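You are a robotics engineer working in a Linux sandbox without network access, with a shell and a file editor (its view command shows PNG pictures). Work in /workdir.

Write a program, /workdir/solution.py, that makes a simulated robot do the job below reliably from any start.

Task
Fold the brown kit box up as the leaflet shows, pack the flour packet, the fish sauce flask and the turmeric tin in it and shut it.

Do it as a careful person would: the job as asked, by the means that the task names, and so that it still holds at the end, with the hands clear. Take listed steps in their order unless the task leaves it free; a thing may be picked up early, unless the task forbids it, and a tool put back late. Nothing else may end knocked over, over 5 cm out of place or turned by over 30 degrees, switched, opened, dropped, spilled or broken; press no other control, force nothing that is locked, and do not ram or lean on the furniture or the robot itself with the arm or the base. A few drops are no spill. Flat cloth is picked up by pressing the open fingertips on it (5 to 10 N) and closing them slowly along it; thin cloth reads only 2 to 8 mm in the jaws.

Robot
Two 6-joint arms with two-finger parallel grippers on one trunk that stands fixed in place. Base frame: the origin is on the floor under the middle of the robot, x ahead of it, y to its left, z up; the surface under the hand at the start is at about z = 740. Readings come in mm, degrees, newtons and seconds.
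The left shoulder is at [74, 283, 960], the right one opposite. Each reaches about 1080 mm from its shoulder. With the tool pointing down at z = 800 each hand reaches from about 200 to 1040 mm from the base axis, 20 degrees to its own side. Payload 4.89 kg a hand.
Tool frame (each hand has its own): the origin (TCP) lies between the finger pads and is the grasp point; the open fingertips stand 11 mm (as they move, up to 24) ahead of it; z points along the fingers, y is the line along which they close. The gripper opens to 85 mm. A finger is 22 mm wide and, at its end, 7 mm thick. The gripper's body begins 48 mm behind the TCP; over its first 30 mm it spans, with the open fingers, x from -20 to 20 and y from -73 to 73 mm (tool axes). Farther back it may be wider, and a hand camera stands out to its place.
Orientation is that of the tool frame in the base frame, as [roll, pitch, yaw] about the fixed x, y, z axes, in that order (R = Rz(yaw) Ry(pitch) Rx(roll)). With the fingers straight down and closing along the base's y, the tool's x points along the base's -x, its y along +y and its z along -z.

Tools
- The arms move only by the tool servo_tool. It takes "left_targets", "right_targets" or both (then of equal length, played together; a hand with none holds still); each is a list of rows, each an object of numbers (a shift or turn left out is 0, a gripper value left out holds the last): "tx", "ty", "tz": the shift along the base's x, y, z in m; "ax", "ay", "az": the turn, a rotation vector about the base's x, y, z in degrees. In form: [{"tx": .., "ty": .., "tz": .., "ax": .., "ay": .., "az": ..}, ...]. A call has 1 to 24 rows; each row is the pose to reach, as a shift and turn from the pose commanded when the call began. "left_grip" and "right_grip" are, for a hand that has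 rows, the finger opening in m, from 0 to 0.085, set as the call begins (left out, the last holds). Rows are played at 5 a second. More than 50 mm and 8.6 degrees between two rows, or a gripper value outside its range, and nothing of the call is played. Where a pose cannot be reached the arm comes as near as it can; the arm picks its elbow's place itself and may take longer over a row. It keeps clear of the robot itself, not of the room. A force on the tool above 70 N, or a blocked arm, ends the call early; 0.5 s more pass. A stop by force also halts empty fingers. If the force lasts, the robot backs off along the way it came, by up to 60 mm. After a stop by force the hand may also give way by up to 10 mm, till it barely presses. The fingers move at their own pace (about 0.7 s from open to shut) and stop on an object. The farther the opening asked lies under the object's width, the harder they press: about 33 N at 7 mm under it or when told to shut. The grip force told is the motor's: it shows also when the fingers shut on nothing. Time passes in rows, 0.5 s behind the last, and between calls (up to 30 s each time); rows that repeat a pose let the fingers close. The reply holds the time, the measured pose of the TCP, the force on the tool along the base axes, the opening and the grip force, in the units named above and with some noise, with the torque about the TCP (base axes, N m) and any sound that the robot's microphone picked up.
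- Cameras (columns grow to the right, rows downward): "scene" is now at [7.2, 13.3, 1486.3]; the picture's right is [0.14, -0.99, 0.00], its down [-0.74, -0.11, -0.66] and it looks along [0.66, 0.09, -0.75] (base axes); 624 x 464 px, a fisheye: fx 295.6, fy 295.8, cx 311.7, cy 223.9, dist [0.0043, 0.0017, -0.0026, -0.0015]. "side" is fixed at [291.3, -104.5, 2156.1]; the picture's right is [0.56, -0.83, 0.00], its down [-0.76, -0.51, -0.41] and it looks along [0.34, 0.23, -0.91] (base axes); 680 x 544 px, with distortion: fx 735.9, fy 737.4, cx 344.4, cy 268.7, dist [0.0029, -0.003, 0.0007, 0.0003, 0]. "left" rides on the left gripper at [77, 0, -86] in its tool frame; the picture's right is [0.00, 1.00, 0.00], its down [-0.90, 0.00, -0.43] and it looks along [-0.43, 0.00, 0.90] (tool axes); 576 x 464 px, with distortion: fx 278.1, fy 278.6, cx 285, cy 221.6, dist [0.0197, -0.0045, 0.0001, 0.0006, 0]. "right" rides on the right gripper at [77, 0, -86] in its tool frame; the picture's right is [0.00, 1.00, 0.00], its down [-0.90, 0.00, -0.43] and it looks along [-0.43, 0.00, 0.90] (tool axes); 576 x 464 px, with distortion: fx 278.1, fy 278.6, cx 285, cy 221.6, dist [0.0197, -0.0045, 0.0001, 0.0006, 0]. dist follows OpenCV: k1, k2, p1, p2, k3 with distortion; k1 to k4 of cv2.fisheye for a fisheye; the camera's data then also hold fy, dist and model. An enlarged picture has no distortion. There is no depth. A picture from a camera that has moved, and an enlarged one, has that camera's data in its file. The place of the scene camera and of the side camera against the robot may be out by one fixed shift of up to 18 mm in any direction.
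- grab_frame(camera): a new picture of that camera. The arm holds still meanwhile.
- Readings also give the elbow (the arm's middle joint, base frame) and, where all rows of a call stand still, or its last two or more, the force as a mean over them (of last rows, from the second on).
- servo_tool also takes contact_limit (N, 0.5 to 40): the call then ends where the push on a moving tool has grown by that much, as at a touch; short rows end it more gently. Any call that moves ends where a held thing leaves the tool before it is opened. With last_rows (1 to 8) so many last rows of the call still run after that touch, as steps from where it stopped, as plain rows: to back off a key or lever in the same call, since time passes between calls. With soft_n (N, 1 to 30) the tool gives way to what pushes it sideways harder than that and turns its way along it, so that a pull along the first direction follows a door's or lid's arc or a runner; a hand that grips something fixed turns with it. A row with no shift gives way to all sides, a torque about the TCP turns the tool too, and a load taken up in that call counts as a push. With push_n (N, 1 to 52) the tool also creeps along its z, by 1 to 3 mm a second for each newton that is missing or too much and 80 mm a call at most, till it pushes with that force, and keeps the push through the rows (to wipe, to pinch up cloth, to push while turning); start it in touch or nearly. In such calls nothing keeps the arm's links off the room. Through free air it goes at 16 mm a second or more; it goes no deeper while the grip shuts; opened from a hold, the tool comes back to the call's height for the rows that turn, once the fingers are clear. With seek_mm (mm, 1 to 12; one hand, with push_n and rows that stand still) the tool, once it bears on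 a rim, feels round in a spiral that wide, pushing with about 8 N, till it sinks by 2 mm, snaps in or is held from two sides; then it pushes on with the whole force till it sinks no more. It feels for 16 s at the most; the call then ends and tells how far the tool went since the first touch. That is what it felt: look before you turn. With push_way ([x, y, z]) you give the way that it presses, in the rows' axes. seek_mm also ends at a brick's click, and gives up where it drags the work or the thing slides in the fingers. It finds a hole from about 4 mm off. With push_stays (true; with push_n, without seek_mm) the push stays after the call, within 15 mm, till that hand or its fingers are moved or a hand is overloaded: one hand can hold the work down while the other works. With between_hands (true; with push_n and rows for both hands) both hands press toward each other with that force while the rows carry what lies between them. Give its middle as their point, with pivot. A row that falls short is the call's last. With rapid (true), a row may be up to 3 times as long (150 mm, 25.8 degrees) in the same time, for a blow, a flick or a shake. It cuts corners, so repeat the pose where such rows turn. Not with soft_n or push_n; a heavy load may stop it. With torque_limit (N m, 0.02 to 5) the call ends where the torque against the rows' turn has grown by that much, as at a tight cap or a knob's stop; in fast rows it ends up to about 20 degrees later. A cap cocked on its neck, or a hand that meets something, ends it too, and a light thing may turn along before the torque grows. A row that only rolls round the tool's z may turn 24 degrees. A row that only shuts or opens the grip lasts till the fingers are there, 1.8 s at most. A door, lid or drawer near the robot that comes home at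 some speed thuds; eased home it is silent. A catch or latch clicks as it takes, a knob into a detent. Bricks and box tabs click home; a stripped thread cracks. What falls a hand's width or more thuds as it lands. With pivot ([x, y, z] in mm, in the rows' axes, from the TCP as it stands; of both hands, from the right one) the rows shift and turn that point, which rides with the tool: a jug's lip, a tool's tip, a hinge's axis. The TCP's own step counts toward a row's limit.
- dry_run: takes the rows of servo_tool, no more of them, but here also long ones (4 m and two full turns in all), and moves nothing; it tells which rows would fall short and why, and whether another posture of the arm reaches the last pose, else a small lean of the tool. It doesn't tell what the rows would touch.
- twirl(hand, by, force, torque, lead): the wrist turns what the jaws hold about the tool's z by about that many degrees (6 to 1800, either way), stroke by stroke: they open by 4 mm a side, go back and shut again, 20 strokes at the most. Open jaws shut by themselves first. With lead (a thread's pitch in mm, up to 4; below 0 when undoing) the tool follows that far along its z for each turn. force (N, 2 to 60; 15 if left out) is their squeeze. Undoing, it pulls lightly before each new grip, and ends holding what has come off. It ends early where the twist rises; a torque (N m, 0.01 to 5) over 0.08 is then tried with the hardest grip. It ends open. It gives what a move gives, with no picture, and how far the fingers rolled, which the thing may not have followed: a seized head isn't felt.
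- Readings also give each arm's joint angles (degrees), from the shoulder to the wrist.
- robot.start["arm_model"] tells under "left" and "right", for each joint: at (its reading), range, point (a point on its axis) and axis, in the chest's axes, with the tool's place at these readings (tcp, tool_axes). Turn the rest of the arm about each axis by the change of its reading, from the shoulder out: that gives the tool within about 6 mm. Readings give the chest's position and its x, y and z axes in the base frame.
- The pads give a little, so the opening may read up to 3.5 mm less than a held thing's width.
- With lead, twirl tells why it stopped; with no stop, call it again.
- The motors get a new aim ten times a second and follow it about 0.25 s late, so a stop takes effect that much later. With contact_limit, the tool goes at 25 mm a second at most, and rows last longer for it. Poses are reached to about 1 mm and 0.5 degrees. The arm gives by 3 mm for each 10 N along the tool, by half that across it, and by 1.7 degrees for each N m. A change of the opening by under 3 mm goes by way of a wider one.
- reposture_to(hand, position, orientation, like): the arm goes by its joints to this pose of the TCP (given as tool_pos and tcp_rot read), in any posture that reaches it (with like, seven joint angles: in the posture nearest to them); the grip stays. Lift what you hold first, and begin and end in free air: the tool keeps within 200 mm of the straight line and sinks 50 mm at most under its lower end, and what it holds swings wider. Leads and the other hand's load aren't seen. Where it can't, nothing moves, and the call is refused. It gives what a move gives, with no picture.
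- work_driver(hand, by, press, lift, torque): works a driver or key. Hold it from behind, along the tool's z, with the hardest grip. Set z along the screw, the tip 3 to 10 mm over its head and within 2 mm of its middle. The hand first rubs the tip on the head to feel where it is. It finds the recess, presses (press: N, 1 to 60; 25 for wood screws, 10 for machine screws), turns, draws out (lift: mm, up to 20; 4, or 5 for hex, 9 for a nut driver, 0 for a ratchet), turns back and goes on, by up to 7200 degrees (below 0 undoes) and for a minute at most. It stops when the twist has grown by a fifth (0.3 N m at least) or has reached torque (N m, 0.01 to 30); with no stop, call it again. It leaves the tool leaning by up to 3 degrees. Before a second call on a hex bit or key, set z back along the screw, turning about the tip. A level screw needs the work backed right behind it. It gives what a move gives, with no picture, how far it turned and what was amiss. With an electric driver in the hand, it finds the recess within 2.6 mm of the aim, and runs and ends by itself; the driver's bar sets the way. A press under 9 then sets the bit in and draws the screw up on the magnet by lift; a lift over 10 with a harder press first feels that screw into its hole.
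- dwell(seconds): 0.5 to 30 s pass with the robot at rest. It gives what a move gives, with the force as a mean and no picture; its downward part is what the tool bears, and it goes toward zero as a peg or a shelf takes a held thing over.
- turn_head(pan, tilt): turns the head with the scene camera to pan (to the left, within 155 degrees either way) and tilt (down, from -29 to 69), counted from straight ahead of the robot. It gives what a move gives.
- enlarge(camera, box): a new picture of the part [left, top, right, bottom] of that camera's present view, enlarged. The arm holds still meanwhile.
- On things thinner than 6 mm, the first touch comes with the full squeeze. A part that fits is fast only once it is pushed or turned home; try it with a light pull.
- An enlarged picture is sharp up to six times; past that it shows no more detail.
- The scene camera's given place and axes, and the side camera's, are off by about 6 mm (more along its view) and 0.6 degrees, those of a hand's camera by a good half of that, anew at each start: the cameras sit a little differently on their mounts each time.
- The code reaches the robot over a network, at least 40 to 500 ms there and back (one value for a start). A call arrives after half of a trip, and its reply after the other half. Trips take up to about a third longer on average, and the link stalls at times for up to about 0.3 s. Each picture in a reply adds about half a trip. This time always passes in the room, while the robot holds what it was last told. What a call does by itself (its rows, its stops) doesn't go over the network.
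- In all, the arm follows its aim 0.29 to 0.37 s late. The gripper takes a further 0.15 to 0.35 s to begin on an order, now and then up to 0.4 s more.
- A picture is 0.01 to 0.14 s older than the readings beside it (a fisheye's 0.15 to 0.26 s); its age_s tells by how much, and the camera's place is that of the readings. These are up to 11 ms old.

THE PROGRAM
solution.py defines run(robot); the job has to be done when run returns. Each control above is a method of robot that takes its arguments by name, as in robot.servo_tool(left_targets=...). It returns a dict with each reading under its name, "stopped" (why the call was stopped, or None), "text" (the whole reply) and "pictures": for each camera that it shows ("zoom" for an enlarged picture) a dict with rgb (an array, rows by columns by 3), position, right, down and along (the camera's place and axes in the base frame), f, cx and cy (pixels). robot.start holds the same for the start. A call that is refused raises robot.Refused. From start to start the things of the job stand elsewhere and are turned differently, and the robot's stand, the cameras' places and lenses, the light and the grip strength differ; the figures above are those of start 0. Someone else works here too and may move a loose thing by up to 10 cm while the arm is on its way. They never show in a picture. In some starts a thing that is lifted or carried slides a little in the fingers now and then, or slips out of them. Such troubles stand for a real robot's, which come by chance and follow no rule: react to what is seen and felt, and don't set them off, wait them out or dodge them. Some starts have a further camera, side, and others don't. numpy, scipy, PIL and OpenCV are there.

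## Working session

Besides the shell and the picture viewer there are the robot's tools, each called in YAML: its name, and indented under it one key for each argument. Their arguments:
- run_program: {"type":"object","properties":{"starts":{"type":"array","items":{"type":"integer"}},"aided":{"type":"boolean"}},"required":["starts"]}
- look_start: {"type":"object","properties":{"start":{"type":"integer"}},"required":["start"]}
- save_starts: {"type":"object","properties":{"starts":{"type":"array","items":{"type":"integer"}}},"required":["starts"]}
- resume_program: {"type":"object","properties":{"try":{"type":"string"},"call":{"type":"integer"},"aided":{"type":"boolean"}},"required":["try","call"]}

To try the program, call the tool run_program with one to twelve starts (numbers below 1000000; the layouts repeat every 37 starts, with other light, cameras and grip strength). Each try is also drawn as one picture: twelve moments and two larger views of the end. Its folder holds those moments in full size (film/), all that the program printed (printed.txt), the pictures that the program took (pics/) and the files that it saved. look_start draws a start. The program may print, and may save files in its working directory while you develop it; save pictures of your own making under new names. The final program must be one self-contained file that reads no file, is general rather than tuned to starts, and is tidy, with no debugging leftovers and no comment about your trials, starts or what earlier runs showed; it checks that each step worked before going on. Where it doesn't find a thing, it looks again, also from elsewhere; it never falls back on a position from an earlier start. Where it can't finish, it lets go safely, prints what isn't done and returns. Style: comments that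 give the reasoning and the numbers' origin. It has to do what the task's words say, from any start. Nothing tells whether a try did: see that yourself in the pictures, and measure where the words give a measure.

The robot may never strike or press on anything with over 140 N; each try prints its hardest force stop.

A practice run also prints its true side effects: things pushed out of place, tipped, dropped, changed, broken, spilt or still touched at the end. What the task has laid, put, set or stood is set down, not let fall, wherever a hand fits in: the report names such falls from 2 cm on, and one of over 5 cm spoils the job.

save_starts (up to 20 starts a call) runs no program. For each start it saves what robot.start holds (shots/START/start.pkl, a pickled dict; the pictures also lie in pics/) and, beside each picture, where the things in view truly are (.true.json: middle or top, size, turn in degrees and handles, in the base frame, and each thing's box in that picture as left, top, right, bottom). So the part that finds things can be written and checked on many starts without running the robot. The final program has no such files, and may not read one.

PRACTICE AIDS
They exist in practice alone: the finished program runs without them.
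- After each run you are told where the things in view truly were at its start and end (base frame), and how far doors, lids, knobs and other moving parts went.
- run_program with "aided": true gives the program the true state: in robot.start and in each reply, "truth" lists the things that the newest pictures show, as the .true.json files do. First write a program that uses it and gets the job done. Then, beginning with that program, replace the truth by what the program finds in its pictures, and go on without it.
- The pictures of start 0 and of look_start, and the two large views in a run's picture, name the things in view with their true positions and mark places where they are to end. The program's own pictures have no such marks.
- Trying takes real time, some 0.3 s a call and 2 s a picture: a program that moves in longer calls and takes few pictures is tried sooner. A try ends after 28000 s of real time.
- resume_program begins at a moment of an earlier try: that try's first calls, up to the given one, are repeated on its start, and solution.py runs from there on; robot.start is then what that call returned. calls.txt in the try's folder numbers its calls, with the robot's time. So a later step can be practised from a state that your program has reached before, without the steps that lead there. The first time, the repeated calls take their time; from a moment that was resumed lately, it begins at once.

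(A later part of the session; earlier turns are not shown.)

View /workdir/pics/mont0.png

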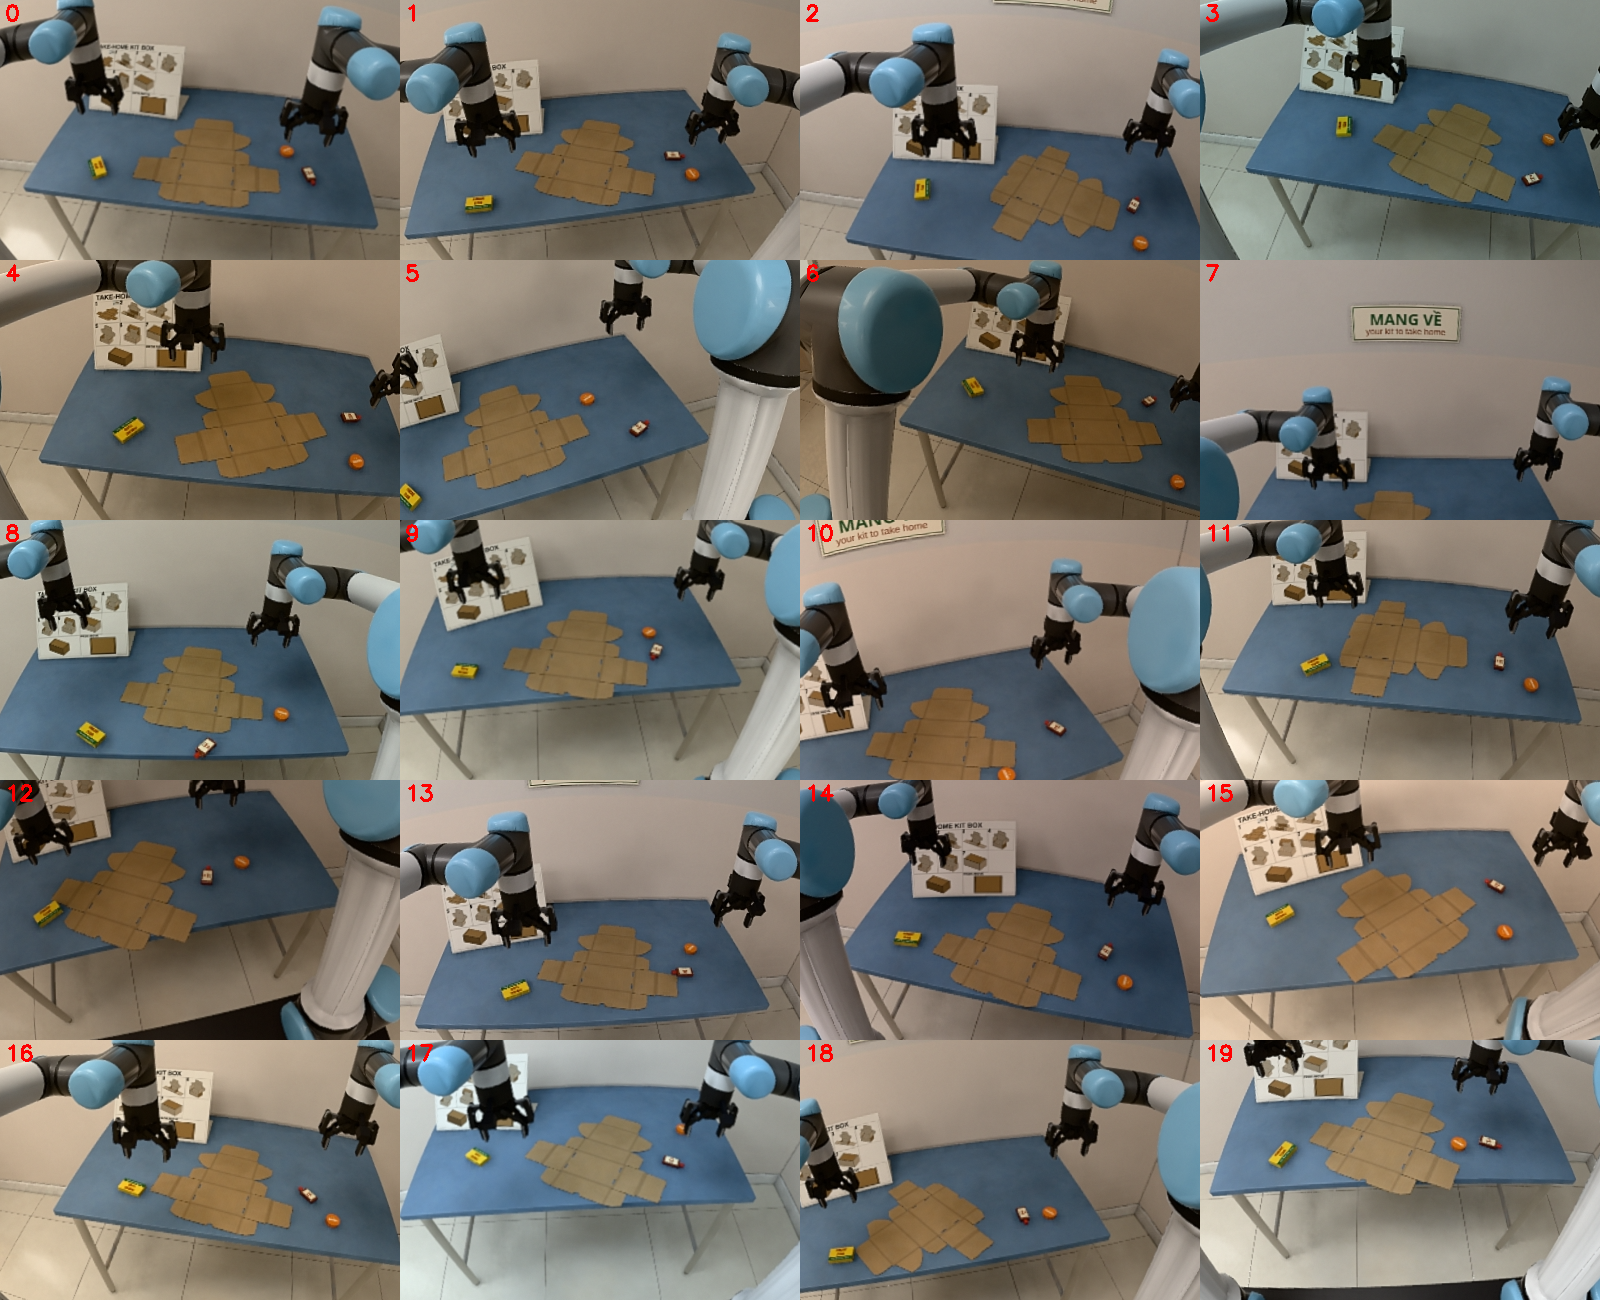

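View /workdir/pics/mont1.png

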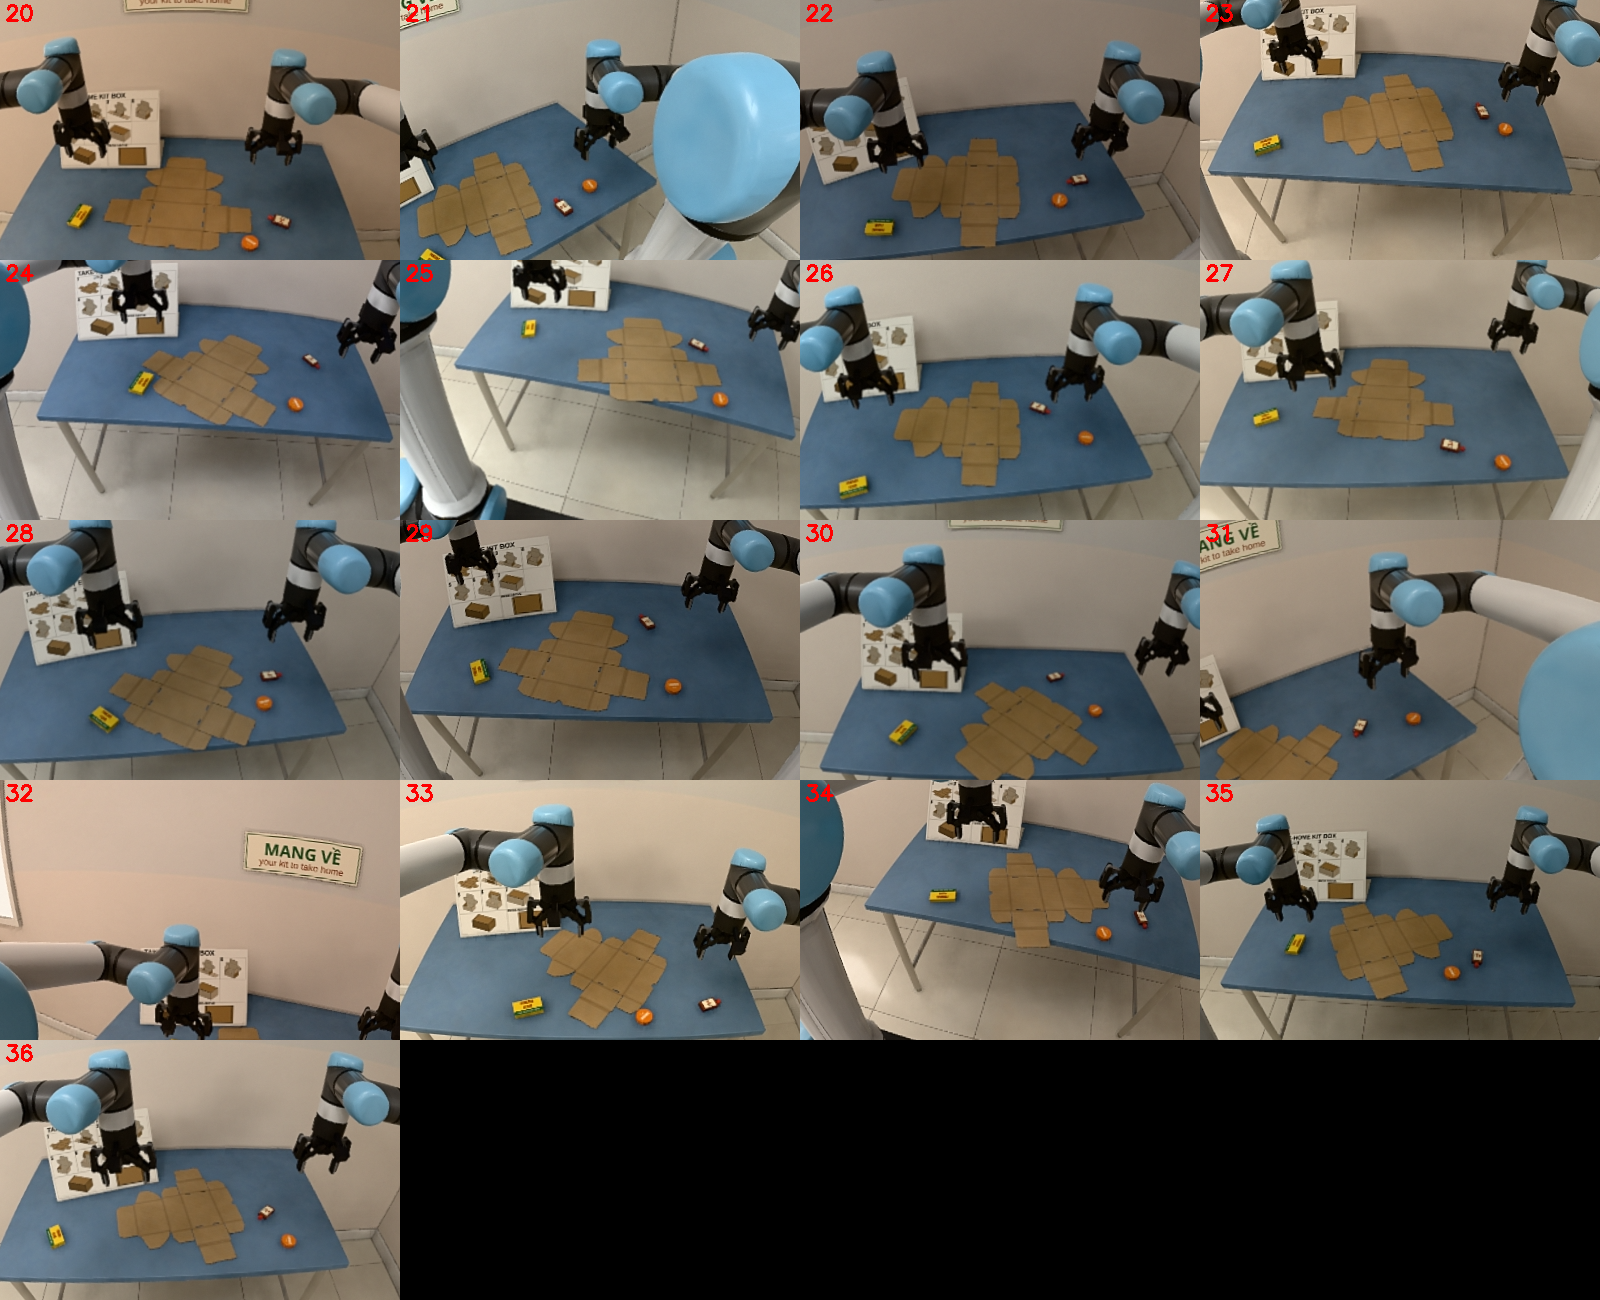

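```bash
cd /workdir; cat > solution.py <<'E'
import numpy as np, pickle
from PIL import Image
def run(robot):
    r=robot.enlarge(camera='side',box=[255,0,470,215])
    print(r['text']); print({k:v for k,v in r['pictures']['zoom'].items() if k!='rgb'}, r['pictures']['zoom']['rgb'].shape)
    r=robot.enlarge(camera='side',box=[270,220,510,460])
    r=robot.enlarge(camera='side',box=[280,10,370,100])
    r=robot.enlarge(camera='side',box=[350,50,440,140])
    r=robot.enlarge(camera='side',box=[275,50,365,140])
    r=robot.enlarge(camera='side',box=[330,100,420,200])
    # move the left hand over the blank
    rows=[dict(tx=0.12*k/8,ty=-0.27*k/8,tz=0.02*k/8) for k in range(1,9)]
    rr=[dict(ty=-0.2*k/8) for k in range(1,9)]
    r=robot.servo_tool(left_targets=rows,right_targets=rr)
    print(r['text']); print(r['pictures'].keys())
    r=robot.grab_frame(camera='left')
    print(r['text']); print(r['pictures'].keys())
    r=robot.enlarge(camera='left',box=[130,40,440,350])
    r=robot.grab_frame(camera='scene')
    r=robot.enlarge(camera='scene',box=[210,75,315,170])
    print([k for k in dir(robot) if not k.startswith('_')])
    print(robot.start.get('truth'))
E
```

```text
(no output)
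```

run_program:
  starts: [0]
  aided: true

```text
start 0: the program ran to its end; ended at 4 s after 11 calls; force stops 0; side effects: none; picture: runs/003_start0/film.png
truly, at the start (base frame, mm): brown kit box middle [691.0, 68.0, 741.0], turned -90.0 degrees; flour packet middle [664.0, 453.0, 748.0], turned -146.0 degrees; brown kit box inside top [695.0, 68.0, 743.0], turned -90.0 degrees; fish sauce flask middle [724.0, -288.0, 748.0], turned -164.0 degrees; turmeric tin middle [838.0, -215.0, 748.0], turned -55.0 degrees; brown kit box left inner wall middle [692.0, 277.0, 741.0], turned to 0.0 degrees (shut 90.0, open 0.0); brown kit box right front ear middle [599.0, -47.0, 741.0], turned to -0.0 degrees (shut 90.0, open 0.0); brown kit box left wall top middle [692.0, 238.0, 741.0], turned to 0.0 degrees (shut 90.0, open 0.0); brown kit box right inner wall middle [690.0, -141.0, 741.0], turned to 0.0 degrees (shut 90.0, open 0.0); brown kit box left front ear middle [600.0, 184.0, 741.0], turned to -0.0 degrees (shut 90.0, open 0.0); brown kit box right wall top middle [691.0, -102.0, 741.0], turned to 0.0 degrees (shut 90.0, open 0.0); brown kit box left outer wall middle [691.0, 198.0, 741.0], turned to -0.0 degrees (shut 90.0, open 0.0); brown kit box right outer wall middle [691.0, -62.0, 741.0], turned to -0.0 degrees (shut 90.0, open 0.0); brown kit box front wall middle [598.0, 69.0, 741.0], turned to -0.0 degrees (shut 90.0, open 0.0); brown kit box left back ear middle [783.0, 183.0, 741.0], turned to 0.0 degrees (shut 90.0, open 0.0); brown kit box right back ear middle [782.0, -47.0, 741.0], turned to 0.0 degrees (shut 90.0, open 0.0)
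truly, at the end (base frame, mm): brown kit box middle [691.0, 68.0, 741.0], turned -90.0 degrees; flour packet middle [664.0, 453.0, 748.0], turned -146.0 degrees; brown kit box inside top [695.0, 68.0, 743.0], turned -90.0 degrees; fish sauce flask middle [724.0, -288.0, 748.0], turned -164.0 degrees; turmeric tin middle [838.0, -215.0, 748.0], turned -55.0 degrees; brown kit box back wall middle [784.0, 68.0, 741.0], turned to -0.0 degrees (shut 90.0, open 0.0); brown kit box front wall middle [598.0, 69.0, 741.0], turned to -0.0 degrees (shut 90.0, open 0.0); brown kit box left outer wall middle [691.0, 198.0, 741.0], turned to -0.0 degrees (shut 90.0, open 0.0); brown kit box right outer wall middle [691.0, -62.0, 741.0], turned to -0.0 degrees (shut 90.0, open 0.0); brown kit box left back ear middle [783.0, 183.0, 741.0], turned to 0.0 degrees (shut 90.0, open 0.0); brown kit box right back ear middle [782.0, -47.0, 741.0], turned to 0.0 degrees (shut 90.0, open 0.0); brown kit box left front ear middle [600.0, 184.0, 741.0], turned to -0.0 degrees (shut 90.0, open 0.0); brown kit box right front ear middle [599.0, -47.0, 741.0], turned to -0.0 degrees (shut 90.0, open 0.0); brown kit box left wall top middle [692.0, 238.0, 741.0], turned to 0.0 degrees (shut 90.0, open 0.0); brown kit box right wall top middle [691.0, -102.0, 741.0], turned to 0.0 degrees (shut 90.0, open 0.0); brown kit box lid middle [876.0, 68.0, 741.0], turned to -0.0 degrees (shut 90.0, open 0.0)
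truly, parts that move: brown kit box left inner wall turns from 90 (shut) to 0 (open) degrees: 0 at the start, 0 to 0 on the way, 0 at the end; brown kit box right front ear turns from 90 (shut) to 0 (open) degrees: -0 at the start, -0 to -0 on the way, -0 at the end; brown kit box left wall top turns from 90 (shut) to 0 (open) degrees: 0 at the start, 0 to 0 on the way, 0 at the end; brown kit box right inner wall turns from 90 (shut) to 0 (open) degrees: 0 at the start, 0 to 0 on the way, 0 at the end; brown kit box left front ear turns from 90 (shut) to 0 (open) degrees: -0 at the start, -0 to -0 on the way, -0 at the end; brown kit box right wall top turns from 90 (shut) to 0 (open) degrees: 0 at the start, 0 to 0 on the way, 0 at the end; brown kit box left outer wall turns from 90 (shut) to 0 (open) degrees: -0 at the start, -0 to -0 on the way, -0 at the end; brown kit box right outer wall turns from 90 (shut) to 0 (open) degrees: -0 at the start, -0 to -0 on the way, -0 at the end
], 'yaw': -164.0, 'tilt': 0, 'foot_top_z': [740.0, 756.0]}, {'name': 'turmeric tin', 'centre': [838.0, -215.0, 748.0], 'size': [51.0, 51.0, 16.0], 'yaw': -55.0, 'tilt': 0, 'foot_top_z': [740.0, 756.0]}, {'name': 'brown kit box left inner wall', 'centre': [692.0, 277.0, 741.0], 'handles': [[692.0, 306.0, 741.0]], 'moves': 'turns', 'axis': [1.0, 0.0, 0.0], 'pivot': [692.0, 241.0, 741.0], 'now': 0.0, 'shut_open': [90.0, 0.0]}, {'name': 'brown kit box right front ear', 'centre': [599.0, -47.0, 741.0], 'handles': [[603.0, -66.0, 741.0]], 'moves': 'turns', 'axis': [-1.0, 0.0, 0.0], 'pivot': [597.0, -21.0, 741.0], 'now': -0.0, 'shut_open': [90.0, 0.0]}, {'name': 'brown kit box left wall top', 'centre': [692.0, 238.0, 741.0], 'moves': 'turns', 'axis': [1.0, 0.0, 0.0], 'pivot': [692.0, 235.0, 741.0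], 'now': 0.0, 'shut_open': [90.0, 0.0]}, {'name': 'brown kit box right inner wall', 'centre': [690.0, -141.0, 741.0], 'handles': [[690.0, -169.0, 741.0]], 'moves': 'turns', 'axis': [-1.0, 0.0, 0.0], 'pivot': [691.0, -105.0, 741.0], 'now': 0.0, 'shut_open': [90.0, 0.0]}, {'name': 'brown kit box left front ear', 'centre': [600.0, 184.0, 741.0], 'handles': [[604.0, 203.0, 741.0]], 'moves': 'turns', 'axis': [1.0, 0.0, 0.0], 'pivot': [598.0, 158.0, 741.0], 'now': -0.0, 'shut_open': [90.0, 0.0]}, {'name': 'brown kit box right wall top', 'centre': [691.0, -102.0, 741.0], 'moves': 'turns', 'axis': [-1.0, 0.0, 0.0], 'pivot': [691.0, -98.0, 741.0], 'now': 0.0, 'shut_open': [90.0, 0.0]}, {'name': 'brown kit box left outer wall', 'centre': [691.0, 198.0, 741.0], 'moves': 'turns', 'axis': [1.0, 0.0, 0.0], 'pivot': [691.0, 162.0, 741.0], 'now': -0.0, 'shut_open': [90.0, 0.0]}, {'name': 'brown kit box right outer wall', 'centre': [691.0, -62.0, 741.0], 'moves': 'turns', 'axis': [-1.0, 0.0, 0.0], 'pivot': [691.0, -25.0, 741.0], 'now': -0.0, 'shut_open': [90.0, 0.0]}, {'name': 'brown kit box front wall', 'centre': [598.0, 69.0, 741.0], 'moves': 'turns', 'axis': [0.0, 1.0, 0.0], 'pivot': [635.0, 68.0, 741.0], 'now': -0.0, 'shut_open': [90.0, 0.0]}, {'name': 'brown kit box left back ear', 'centre': [783.0, 183.0, 741.0], 'handles': [[779.0, 202.0, 741.0]], 'moves': 'turns', 'axis': [1.0, 0.0, 0.0], 'pivot': [785.0, 158.0, 741.0], 'now': 0.0, 'shut_open': [90.0, 0.0]}, {'name': 'brown kit box right back ear', 'centre': [782.0, -47.0, 741.0], 'handles': [[778.0, -66.0, 741.0]], 'moves': 'turns', 'axis': [-1.0, 0.0, 0.0], 'pivot': [785.0, -22.0, 741.0], 'now': 0.0, 'shut_open': [90.0, 0.0]}]
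```

```bash
cd /workdir; ls -R runs/003_start0 | head -80; cut -c1-400 runs/003_start0/printed.txt | head -90; cat runs/003_start0/calls.txt
```

```text
runs/003_start0:
calls.txt
film
film.png
pics
printed.txt
solution.py

runs/003_start0/film:
00_0s.png
01_0s.png
02_0s.png
03_4s.png
04_4s.png
05_4s.png
06_4s.png
07_4s.png
08_4s.png
09_4s.png
10_4s.png
11_4s.png

runs/003_start0/pics:
000_left.json
000_left.png
000_right.json
000_right.png
000_scene.json
000_scene.png
000_side.json
000_side.png
001_zoom.json
001_zoom.png
002_zoom.json
002_zoom.png
003_zoom.json
003_zoom.png
004_zoom.json
004_zoom.png
005_zoom.json
005_zoom.png
006_zoom.json
006_zoom.png
008_left.json
008_left.png
009_zoom.json
009_zoom.png
010_scene.json
010_scene.png
011_zoom.json
011_zoom.png
2.54 times; it has an f, cx and cy of its own
{'position': array([ 291.3, -104.5, 2156.1]), 'right': array([ 0.5593, -0.8289,  0.    ]), 'down': array([-0.7565, -0.5104, -0.409 ]), 'along': array([ 0.339 ,  0.2287, -0.9126]), 'f': 1868.7, 'cx': 294.0, 'cy': 681.3, 'age_s': 0.063} (545, 680, 3)
time: 3.5
left_tool_pos: [696.6, 68.0, 1079.0]
left_tcp_rot: [179.9, -0.1, 180.0]
left_force: [0.3, 0.4, -1.2]
left_moment: [0.02, 0.04, -0.03]
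left_gripper_width: 84.9
left_grasp_force: 0.1
left_joint angles: [18.3, 31.7, 0.0, 58.3, 90.0, 90.0, 18.3]
left_elbow: [270.1, 342.4, 1319.8]
right_tool_pos: [535.5, -369.0, 1057.8]
right_tcp_rot: [179.9, 0.0, 180.0]
right_force: [-0.9, -0.6, 0.8]
right_moment: [-0.01, 0.01, 0.01]
right_gripper_width: 85.3
right_grasp_force: 0.1
right_joint angles: [-10.2, -3.2, 0.0, 105.7, 102.4, 89.9, -10.2]
right_elbow: [38.9, -411.9, 1383.1]
left joints allow a turn about the tool's z of: [190.0, -150.0]
right joints allow a turn about the tool's z of: [180.0, -160.0]
chest position: [0.0, 0.1, 960.0]
chest axes: [[1.0, -0.0002, 0.0], [0.0002, 1.0, -0.0001], [0.0, 0.0001, 1.0]]
head pan, tilt: [8.1, 48.5]
dict_keys([])
taken
dict_keys(['left'])
['Refused', 'start']
[{'name': 'brown kit box', 'centre': [691.0, 68.0, 741.0], 'size': [186.0, 113.0, 3.0], 'yaw': -90.0, 'tilt': 0, 'foot_top_z': [740.0, 743.0]}, {'name': 'flour packet', 'centre': [664.0, 453.0, 748.0], 'size': [90.0, 52.0, 17.0], 'yaw': -146.0, 'tilt': 0, 'foot_top_z': [740.0, 757.0]}, {'name': 'brown kit box inside', 'top': [695.0, 68.0, 743.0], 'size': [142.0, 86.0], 'yaw': -90.0}, {'name': 'fis
1 0.1 s enlarge
2 0.3 s enlarge
3 0.4 s enlarge
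4 0.6 s enlarge
5 0.7 s enlarge
6 0.9 s enlarge
7 3.5 s servo_tool
8 3.6 s grab_frame
9 3.7 s enlarge
10 3.9 s grab_frame
11 4.1 s enlarge
```

View /workdir/runs/003_start0/pics/001_zoom.png

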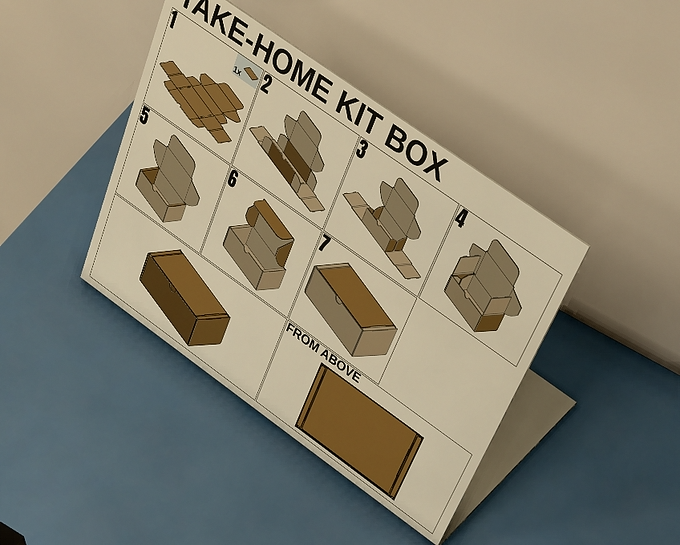

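View /workdir/runs/003_start0/pics/002_zoom.png

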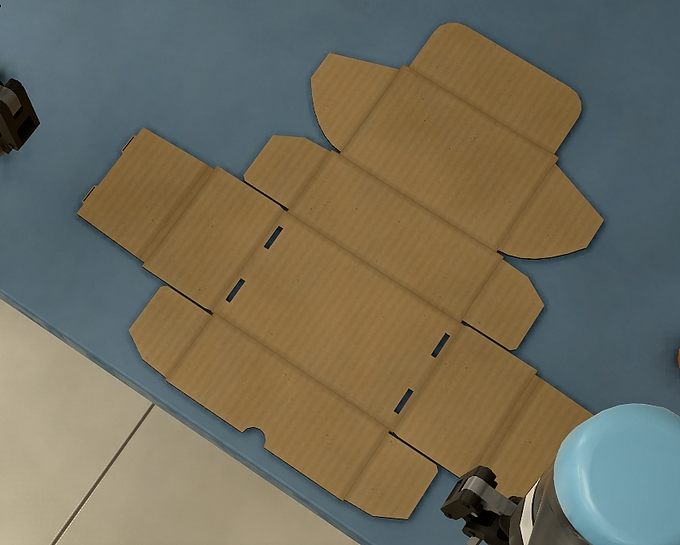

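View /workdir/runs/003_start0/pics/009_zoom.png

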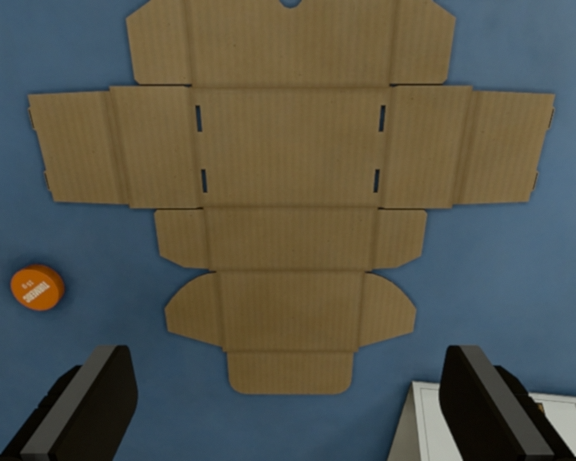

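View /workdir/runs/003_start0/pics/011_zoom.png

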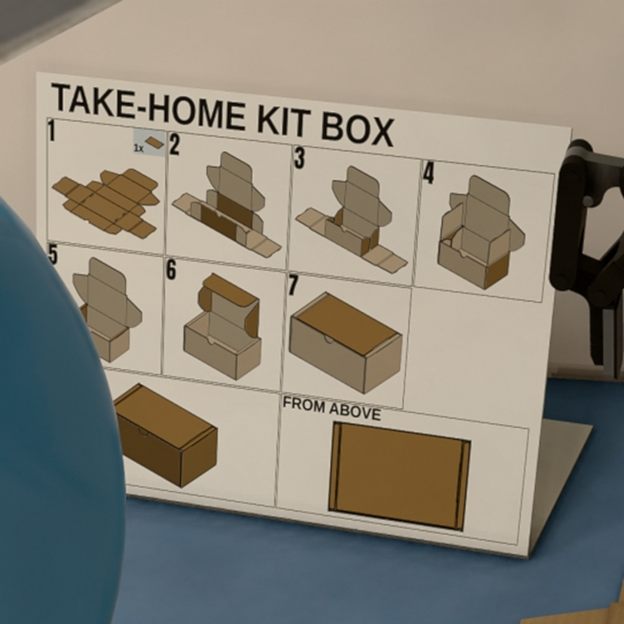

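View /workdir/runs/003_start0/film.png

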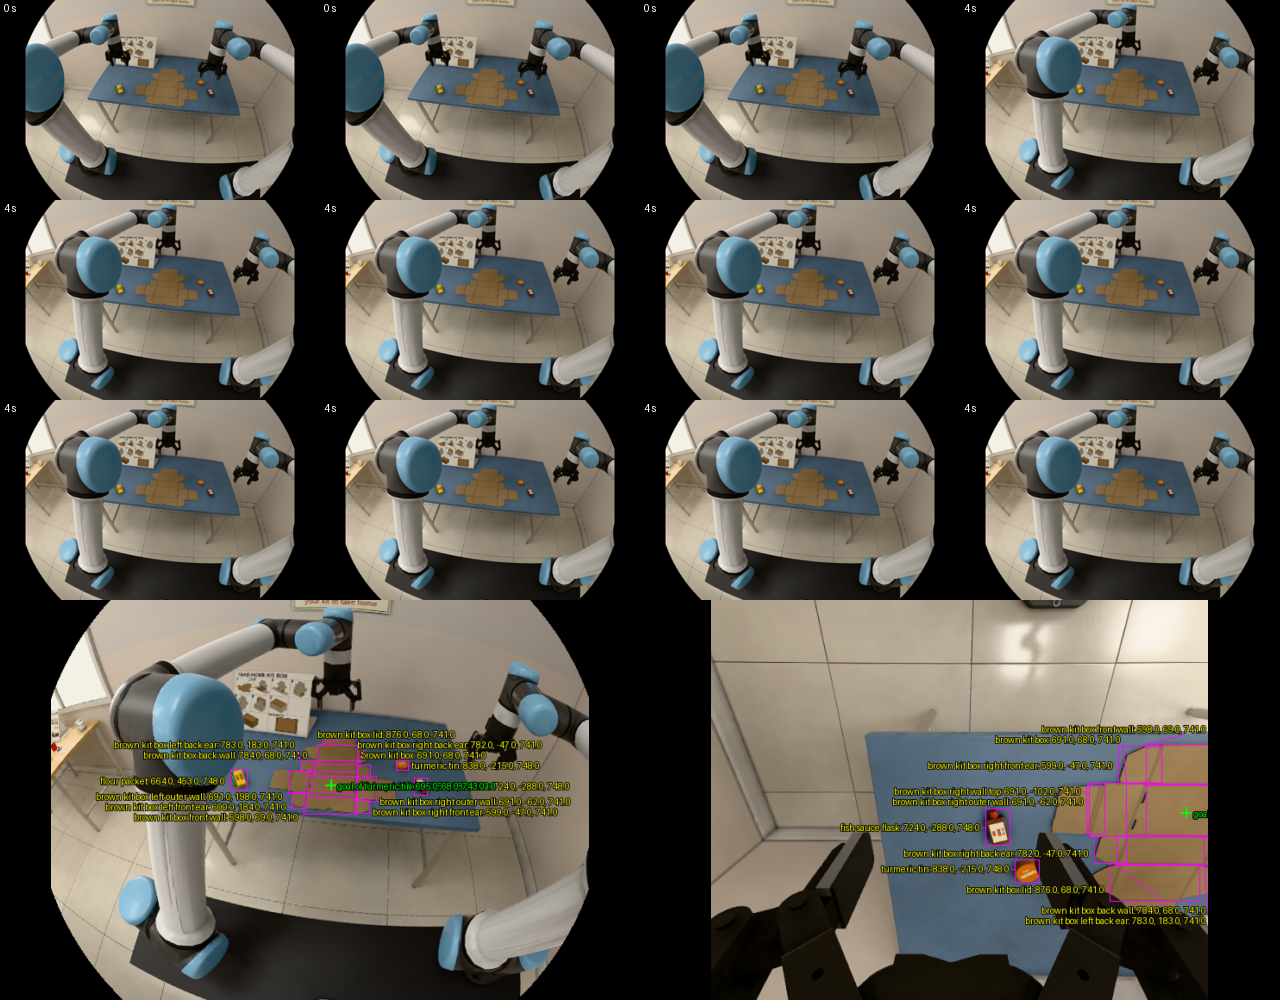

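```bash
cd /workdir; pip list 2>/dev/null | head -40; cat > solution.py <<'E'
import numpy as np, pickle
from PIL import Image
def run(robot):
    rows=[dict(tx=0.12*k/8,ty=-0.27*k/8,tz=-0.1*k/8,ay=-25.5*k/8*0) for k in range(1,9)]
    rr=[dict(ty=-0.2*k/8) for k in range(1,9)]
    ims=[]
    for b in ([283,12,343,72],[315,30,375,90],[352,52,412,112],[388,80,448,140],[268,42,328,102],[303,65,363,125],[338,92,398,152],[275,88,335,148]):
        r=robot.enlarge(camera='side',box=b)
        ims.append(r['pictures']['zoom']['rgb'][:,68:612][:544])
    Image.fromarray(np.vstack([np.hstack(ims[:4]),np.hstack(ims[4:])])).resize((1600,800)).save('leaf.png')
    rows=[dict(tx=0.2*k/8,ty=-0.27*k/8,tz=-0.03*k/8,ay=25.5*k/8) for k in range(1,9)]
    r=robot.servo_tool(left_targets=rows,right_targets=rr)
    r=robot.grab_frame(camera='left')
    P=[r['pictures']['left']]
    for b in ([60,60,300,253],[280,60,520,253],[60,200,300,393],[280,200,520,393]):
        r=robot.enlarge(camera='left',box=b); P.append(r['pictures']['zoom'])
    pickle.dump(P,open('P.pkl','wb'))
    for t in r['truth']: print(t)
E
```

```text
(no output)
```

run_program:
  starts: [0]
  aided: true

```text
start 0: the program ran to its end; ended at 7 s after 14 calls; force stops 0; side effects: none; picture: runs/004_start0/film.png
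truly, at the start (base frame, mm): brown kit box middle [691.0, 68.0, 741.0], turned -90.0 degrees; flour packet middle [664.0, 453.0, 748.0], turned -146.0 degrees; brown kit box inside top [695.0, 68.0, 743.0], turned -90.0 degrees; fish sauce flask middle [724.0, -288.0, 748.0], turned -164.0 degrees; turmeric tin middle [838.0, -215.0, 748.0], turned -55.0 degrees; brown kit box left inner wall middle [692.0, 277.0, 741.0], turned to 0.0 degrees (shut 90.0, open 0.0); brown kit box right front ear middle [599.0, -47.0, 741.0], turned to -0.0 degrees (shut 90.0, open 0.0); brown kit box left wall top middle [692.0, 238.0, 741.0], turned to 0.0 degrees (shut 90.0, open 0.0); brown kit box right inner wall middle [690.0, -141.0, 741.0], turned to 0.0 degrees (shut 90.0, open 0.0); brown kit box left front ear middle [600.0, 184.0, 741.0], turned to -0.0 degrees (shut 90.0, open 0.0); brown kit box right wall top middle [691.0, -102.0, 741.0], turned to 0.0 degrees (shut 90.0, open 0.0); brown kit box left outer wall middle [691.0, 198.0, 741.0], turned to -0.0 degrees (shut 90.0, open 0.0); brown kit box right outer wall middle [691.0, -62.0, 741.0], turned to -0.0 degrees (shut 90.0, open 0.0); brown kit box front wall middle [598.0, 69.0, 741.0], turned to -0.0 degrees (shut 90.0, open 0.0); brown kit box left back ear middle [783.0, 183.0, 741.0], turned to 0.0 degrees (shut 90.0, open 0.0); brown kit box right back ear middle [782.0, -47.0, 741.0], turned to 0.0 degrees (shut 90.0, open 0.0)
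truly, at the end (base frame, mm): brown kit box middle [691.0, 68.0, 741.0], turned -90.0 degrees; flour packet middle [664.0, 453.0, 748.0], turned -146.0 degrees; brown kit box inside top [695.0, 68.0, 743.0], turned -90.0 degrees; fish sauce flask middle [724.0, -288.0, 748.0], turned -164.0 degrees; turmeric tin middle [838.0, -215.0, 748.0], turned -55.0 degrees; brown kit box back wall middle [784.0, 68.0, 741.0], turned to -0.0 degrees (shut 90.0, open 0.0); brown kit box left back ear middle [783.0, 183.0, 741.0], turned to 0.0 degrees (shut 90.0, open 0.0); brown kit box left outer wall middle [691.0, 198.0, 741.0], turned to -0.0 degrees (shut 90.0, open 0.0); brown kit box lid middle [876.0, 68.0, 741.0], turned to -0.0 degrees (shut 90.0, open 0.0); brown kit box left lid wing middle [875.0, 177.0, 741.0], turned to 0.0 degrees (shut 90.0, open 0.0); brown kit box right back ear middle [782.0, -47.0, 741.0], turned to 0.0 degrees (shut 90.0, open 0.0); brown kit box left wall top middle [692.0, 238.0, 741.0], turned to 0.0 degrees (shut 90.0, open 0.0); brown kit box front wall middle [598.0, 69.0, 741.0], turned to -0.0 degrees (shut 90.0, open 0.0); brown kit box right outer wall middle [691.0, -62.0, 741.0], turned to -0.0 degrees (shut 90.0, open 0.0); brown kit box left front ear middle [600.0, 184.0, 741.0], turned to -0.0 degrees (shut 90.0, open 0.0); brown kit box right lid wing middle [875.0, -41.0, 741.0], turned to 0.0 degrees (shut 90.0, open 0.0)
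truly, parts that move: brown kit box left inner wall turns from 90 (shut) to 0 (open) degrees: 0 at the start, 0 to 0 on the way, 0 at the end; brown kit box right front ear turns from 90 (shut) to 0 (open) degrees: -0 at the start, -0 to -0 on the way, -0 at the end; brown kit box left wall top turns from 90 (shut) to 0 (open) degrees: 0 at the start, 0 to 0 on the way, 0 at the end; brown kit box right inner wall turns from 90 (shut) to 0 (open) degrees: 0 at the start, 0 to 0 on the way, 0 at the end; brown kit box left front ear turns from 90 (shut) to 0 (open) degrees: -0 at the start, -0 to -0 on the way, -0 at the end; brown kit box right wall top turns from 90 (shut) to 0 (open) degrees: 0 at the start, 0 to 0 on the way, 0 at the end; brown kit box left outer wall turns from 90 (shut) to 0 (open) degrees: -0 at the start, -0 to -0 on the way, -0 at the end; brown kit box right outer wall turns from 90 (shut) to 0 (open) degrees: -0 at the start, -0 to -0 on the way, -0 at the end
ish sauce flask', 'centre': [724.0, -288.0, 748.0], 'size': [78.0, 36.0, 16.0], 'yaw': -164.0, 'tilt': 0, 'foot_top_z': [740.0, 756.0]}
{'name': 'turmeric tin', 'centre': [838.0, -215.0, 748.0], 'size': [51.0, 51.0, 16.0], 'yaw': -55.0, 'tilt': 0, 'foot_top_z': [740.0, 756.0]}
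{'name': 'brown kit box back wall', 'centre': [784.0, 68.0, 741.0], 'moves': 'turns', 'axis': [0.0, -1.0, 0.0], 'pivot': [748.0, 68.0, 741.0], 'now': -0.0, 'shut_open': [90.0, 0.0]}
{'name': 'brown kit box left back ear', 'centre': [783.0, 183.0, 741.0], 'handles': [[779.0, 202.0, 741.0]], 'moves': 'turns', 'axis': [1.0, 0.0, 0.0], 'pivot': [785.0, 158.0, 741.0], 'now': 0.0, 'shut_open': [90.0, 0.0]}
{'name': 'brown kit box left outer wall', 'centre': [691.0, 198.0, 741.0], 'moves': 'turns', 'axis': [1.0, 0.0, 0.0], 'pivot': [691.0, 162.0, 741.0], 'now': -0.0, 'shut_open': [90.0, 0.0]}
{'name': 'brown kit box lid', 'centre': [876.0, 68.0, 741.0], 'moves': 'turns', 'axis': [0.0, -1.0, 0.0], 'pivot': [821.0, 68.0, 741.0], 'now': -0.0, 'shut_open': [90.0, 0.0]}
{'name': 'brown kit box left lid wing', 'centre': [875.0, 177.0, 741.0], 'handles': [[886.0, 206.0, 741.0]], 'moves': 'turns', 'axis': [1.0, 0.0, 0.0], 'pivot': [874.0, 150.0, 741.0], 'now': 0.0, 'shut_open': [90.0, 0.0]}
{'name': 'brown kit box right back ear', 'centre': [782.0, -47.0, 741.0], 'handles': [[778.0, -66.0, 741.0]], 'moves': 'turns', 'axis': [-1.0, 0.0, 0.0], 'pivot': [785.0, -22.0, 741.0], 'now': 0.0, 'shut_open': [90.0, 0.0]}
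{'name': 'brown kit box left wall top', 'centre': [692.0, 238.0, 741.0], 'moves': 'turns', 'axis': [1.0, 0.0, 0.0], 'pivot': [692.0, 235.0, 741.0], 'now': 0.0, 'shut_open': [90.0, 0.0]}
{'name': 'brown kit box front wall', 'centre': [598.0, 69.0, 741.0], 'moves': 'turns', 'axis': [0.0, 1.0, 0.0], 'pivot': [635.0, 68.0, 741.0], 'now': -0.0, 'shut_open': [90.0, 0.0]}
{'name': 'brown kit box right outer wall', 'centre': [691.0, -62.0, 741.0], 'moves': 'turns', 'axis': [-1.0, 0.0, 0.0], 'pivot': [691.0, -25.0, 741.0], 'now': -0.0, 'shut_open': [90.0, 0.0]}
{'name': 'brown kit box left front ear', 'centre': [600.0, 184.0, 741.0], 'handles': [[604.0, 203.0, 741.0]], 'moves': 'turns', 'axis': [1.0, 0.0, 0.0], 'pivot': [598.0, 158.0, 741.0], 'now': -0.0, 'shut_open': [90.0, 0.0]}
{'name': 'brown kit box right lid wing', 'centre': [875.0, -41.0, 741.0], 'handles': [[885.0, -70.0, 741.0]], 'moves': 'turns', 'axis': [-1.0, 0.0, 0.0], 'pivot': [874.0, -14.0, 741.0], 'now': 0.0, 'shut_open': [90.0, 0.0]}
```

```bash
cd /workdir; ls runs/004_start0; python3 -c "import mujoco" ; python3 -c "import matplotlib"; python3 -c "import cv2,scipy,numpy;print(cv2.__version__,scipy.__version__,numpy.__version__)"; which gcc g++ cc; cat > tools/rect.py <<'E'
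import pickle,numpy as np,cv2
P=pickle.load(open('runs/004_start0/P.pkl','rb'))
def proj(p,X):
    d=X-p['position']; z=d@p['along']; x=d@p['right']/z; y=d@p['down']/z
    if 'dist' in p:
        k1,k2,p1,p2,k3=p['dist']; r2=x*x+y*y; g=1+k1*r2+k2*r2*r2+k3*r2**3
        x,y=x*g+2*p1*x*y+p2*(r2+2*x*x),y*g+p1*(r2+2*y*y)+2*p2*x*y
    return p['f']*x+p['cx'],p.get('fy',p['f'])*y+p['cy']
s=3
u,v=np.meshgrid(np.arange(-270,270,1/s),np.arange(330,-150,-1/s))
a=np.radians(-90.3)
X=np.stack([691+u*np.cos(a)-v*np.sin(a),68.3+u*np.sin(a)+v*np.cos(a),743+0*u],-1)
out=None
for p in P:
    mx,my=proj(p,X); im=cv2.remap(p['rgb'],mx.astype('f4'),my.astype('f4'),cv2.INTER_CUBIC)
    ok=(mx>1)&(my>1)&(mx<p['rgb'].shape[1]-2)&(my<p['rgb'].shape[0]-2)
    if out is None: out=im
    else: out[ok]=im[ok]
cv2.imwrite('pics/rect_raw.png',out[:,:,::-1])
for g in range(-250,270,50):
    cv2.line(out,((g+270)*s,0),((g+270)*s,12),(255,255,255),1); cv2.putText(out,str(g),((g+270)*s,25),0,0.5,(255,255,255))
for g in range(-100,330,50):
    cv2.line(out,(0,(330-g)*s),(12,(330-g)*s),(255,255,255),1); cv2.putText(out,str(g),(14,(330-g)*s),0,0.5,(255,255,255))
cv2.imwrite('pics/rect.png',out[:,:,::-1])
E
python3 tools/rect.py
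```

```text
P.pkl
calls.txt
film
film.png
leaf.png
pics
printed.txt
solution.py
4.12.0 1.16.1 2.3.5Traceback (most recent call last):
  File "<string>", line 1, in <module>
    import matplotlib
ModuleNotFoundError: No module named 'matplotlib'
which: no gcc in (/usr/local/sbin:/usr/local/bin:/usr/sbin:/usr/bin:/sbin:/bin)
which: no g++ in (/usr/local/sbin:/usr/local/bin:/usr/sbin:/usr/bin:/sbin:/bin)
which: no cc in (/usr/local/sbin:/usr/local/bin:/usr/sbin:/usr/bin:/sbin:/bin)
```

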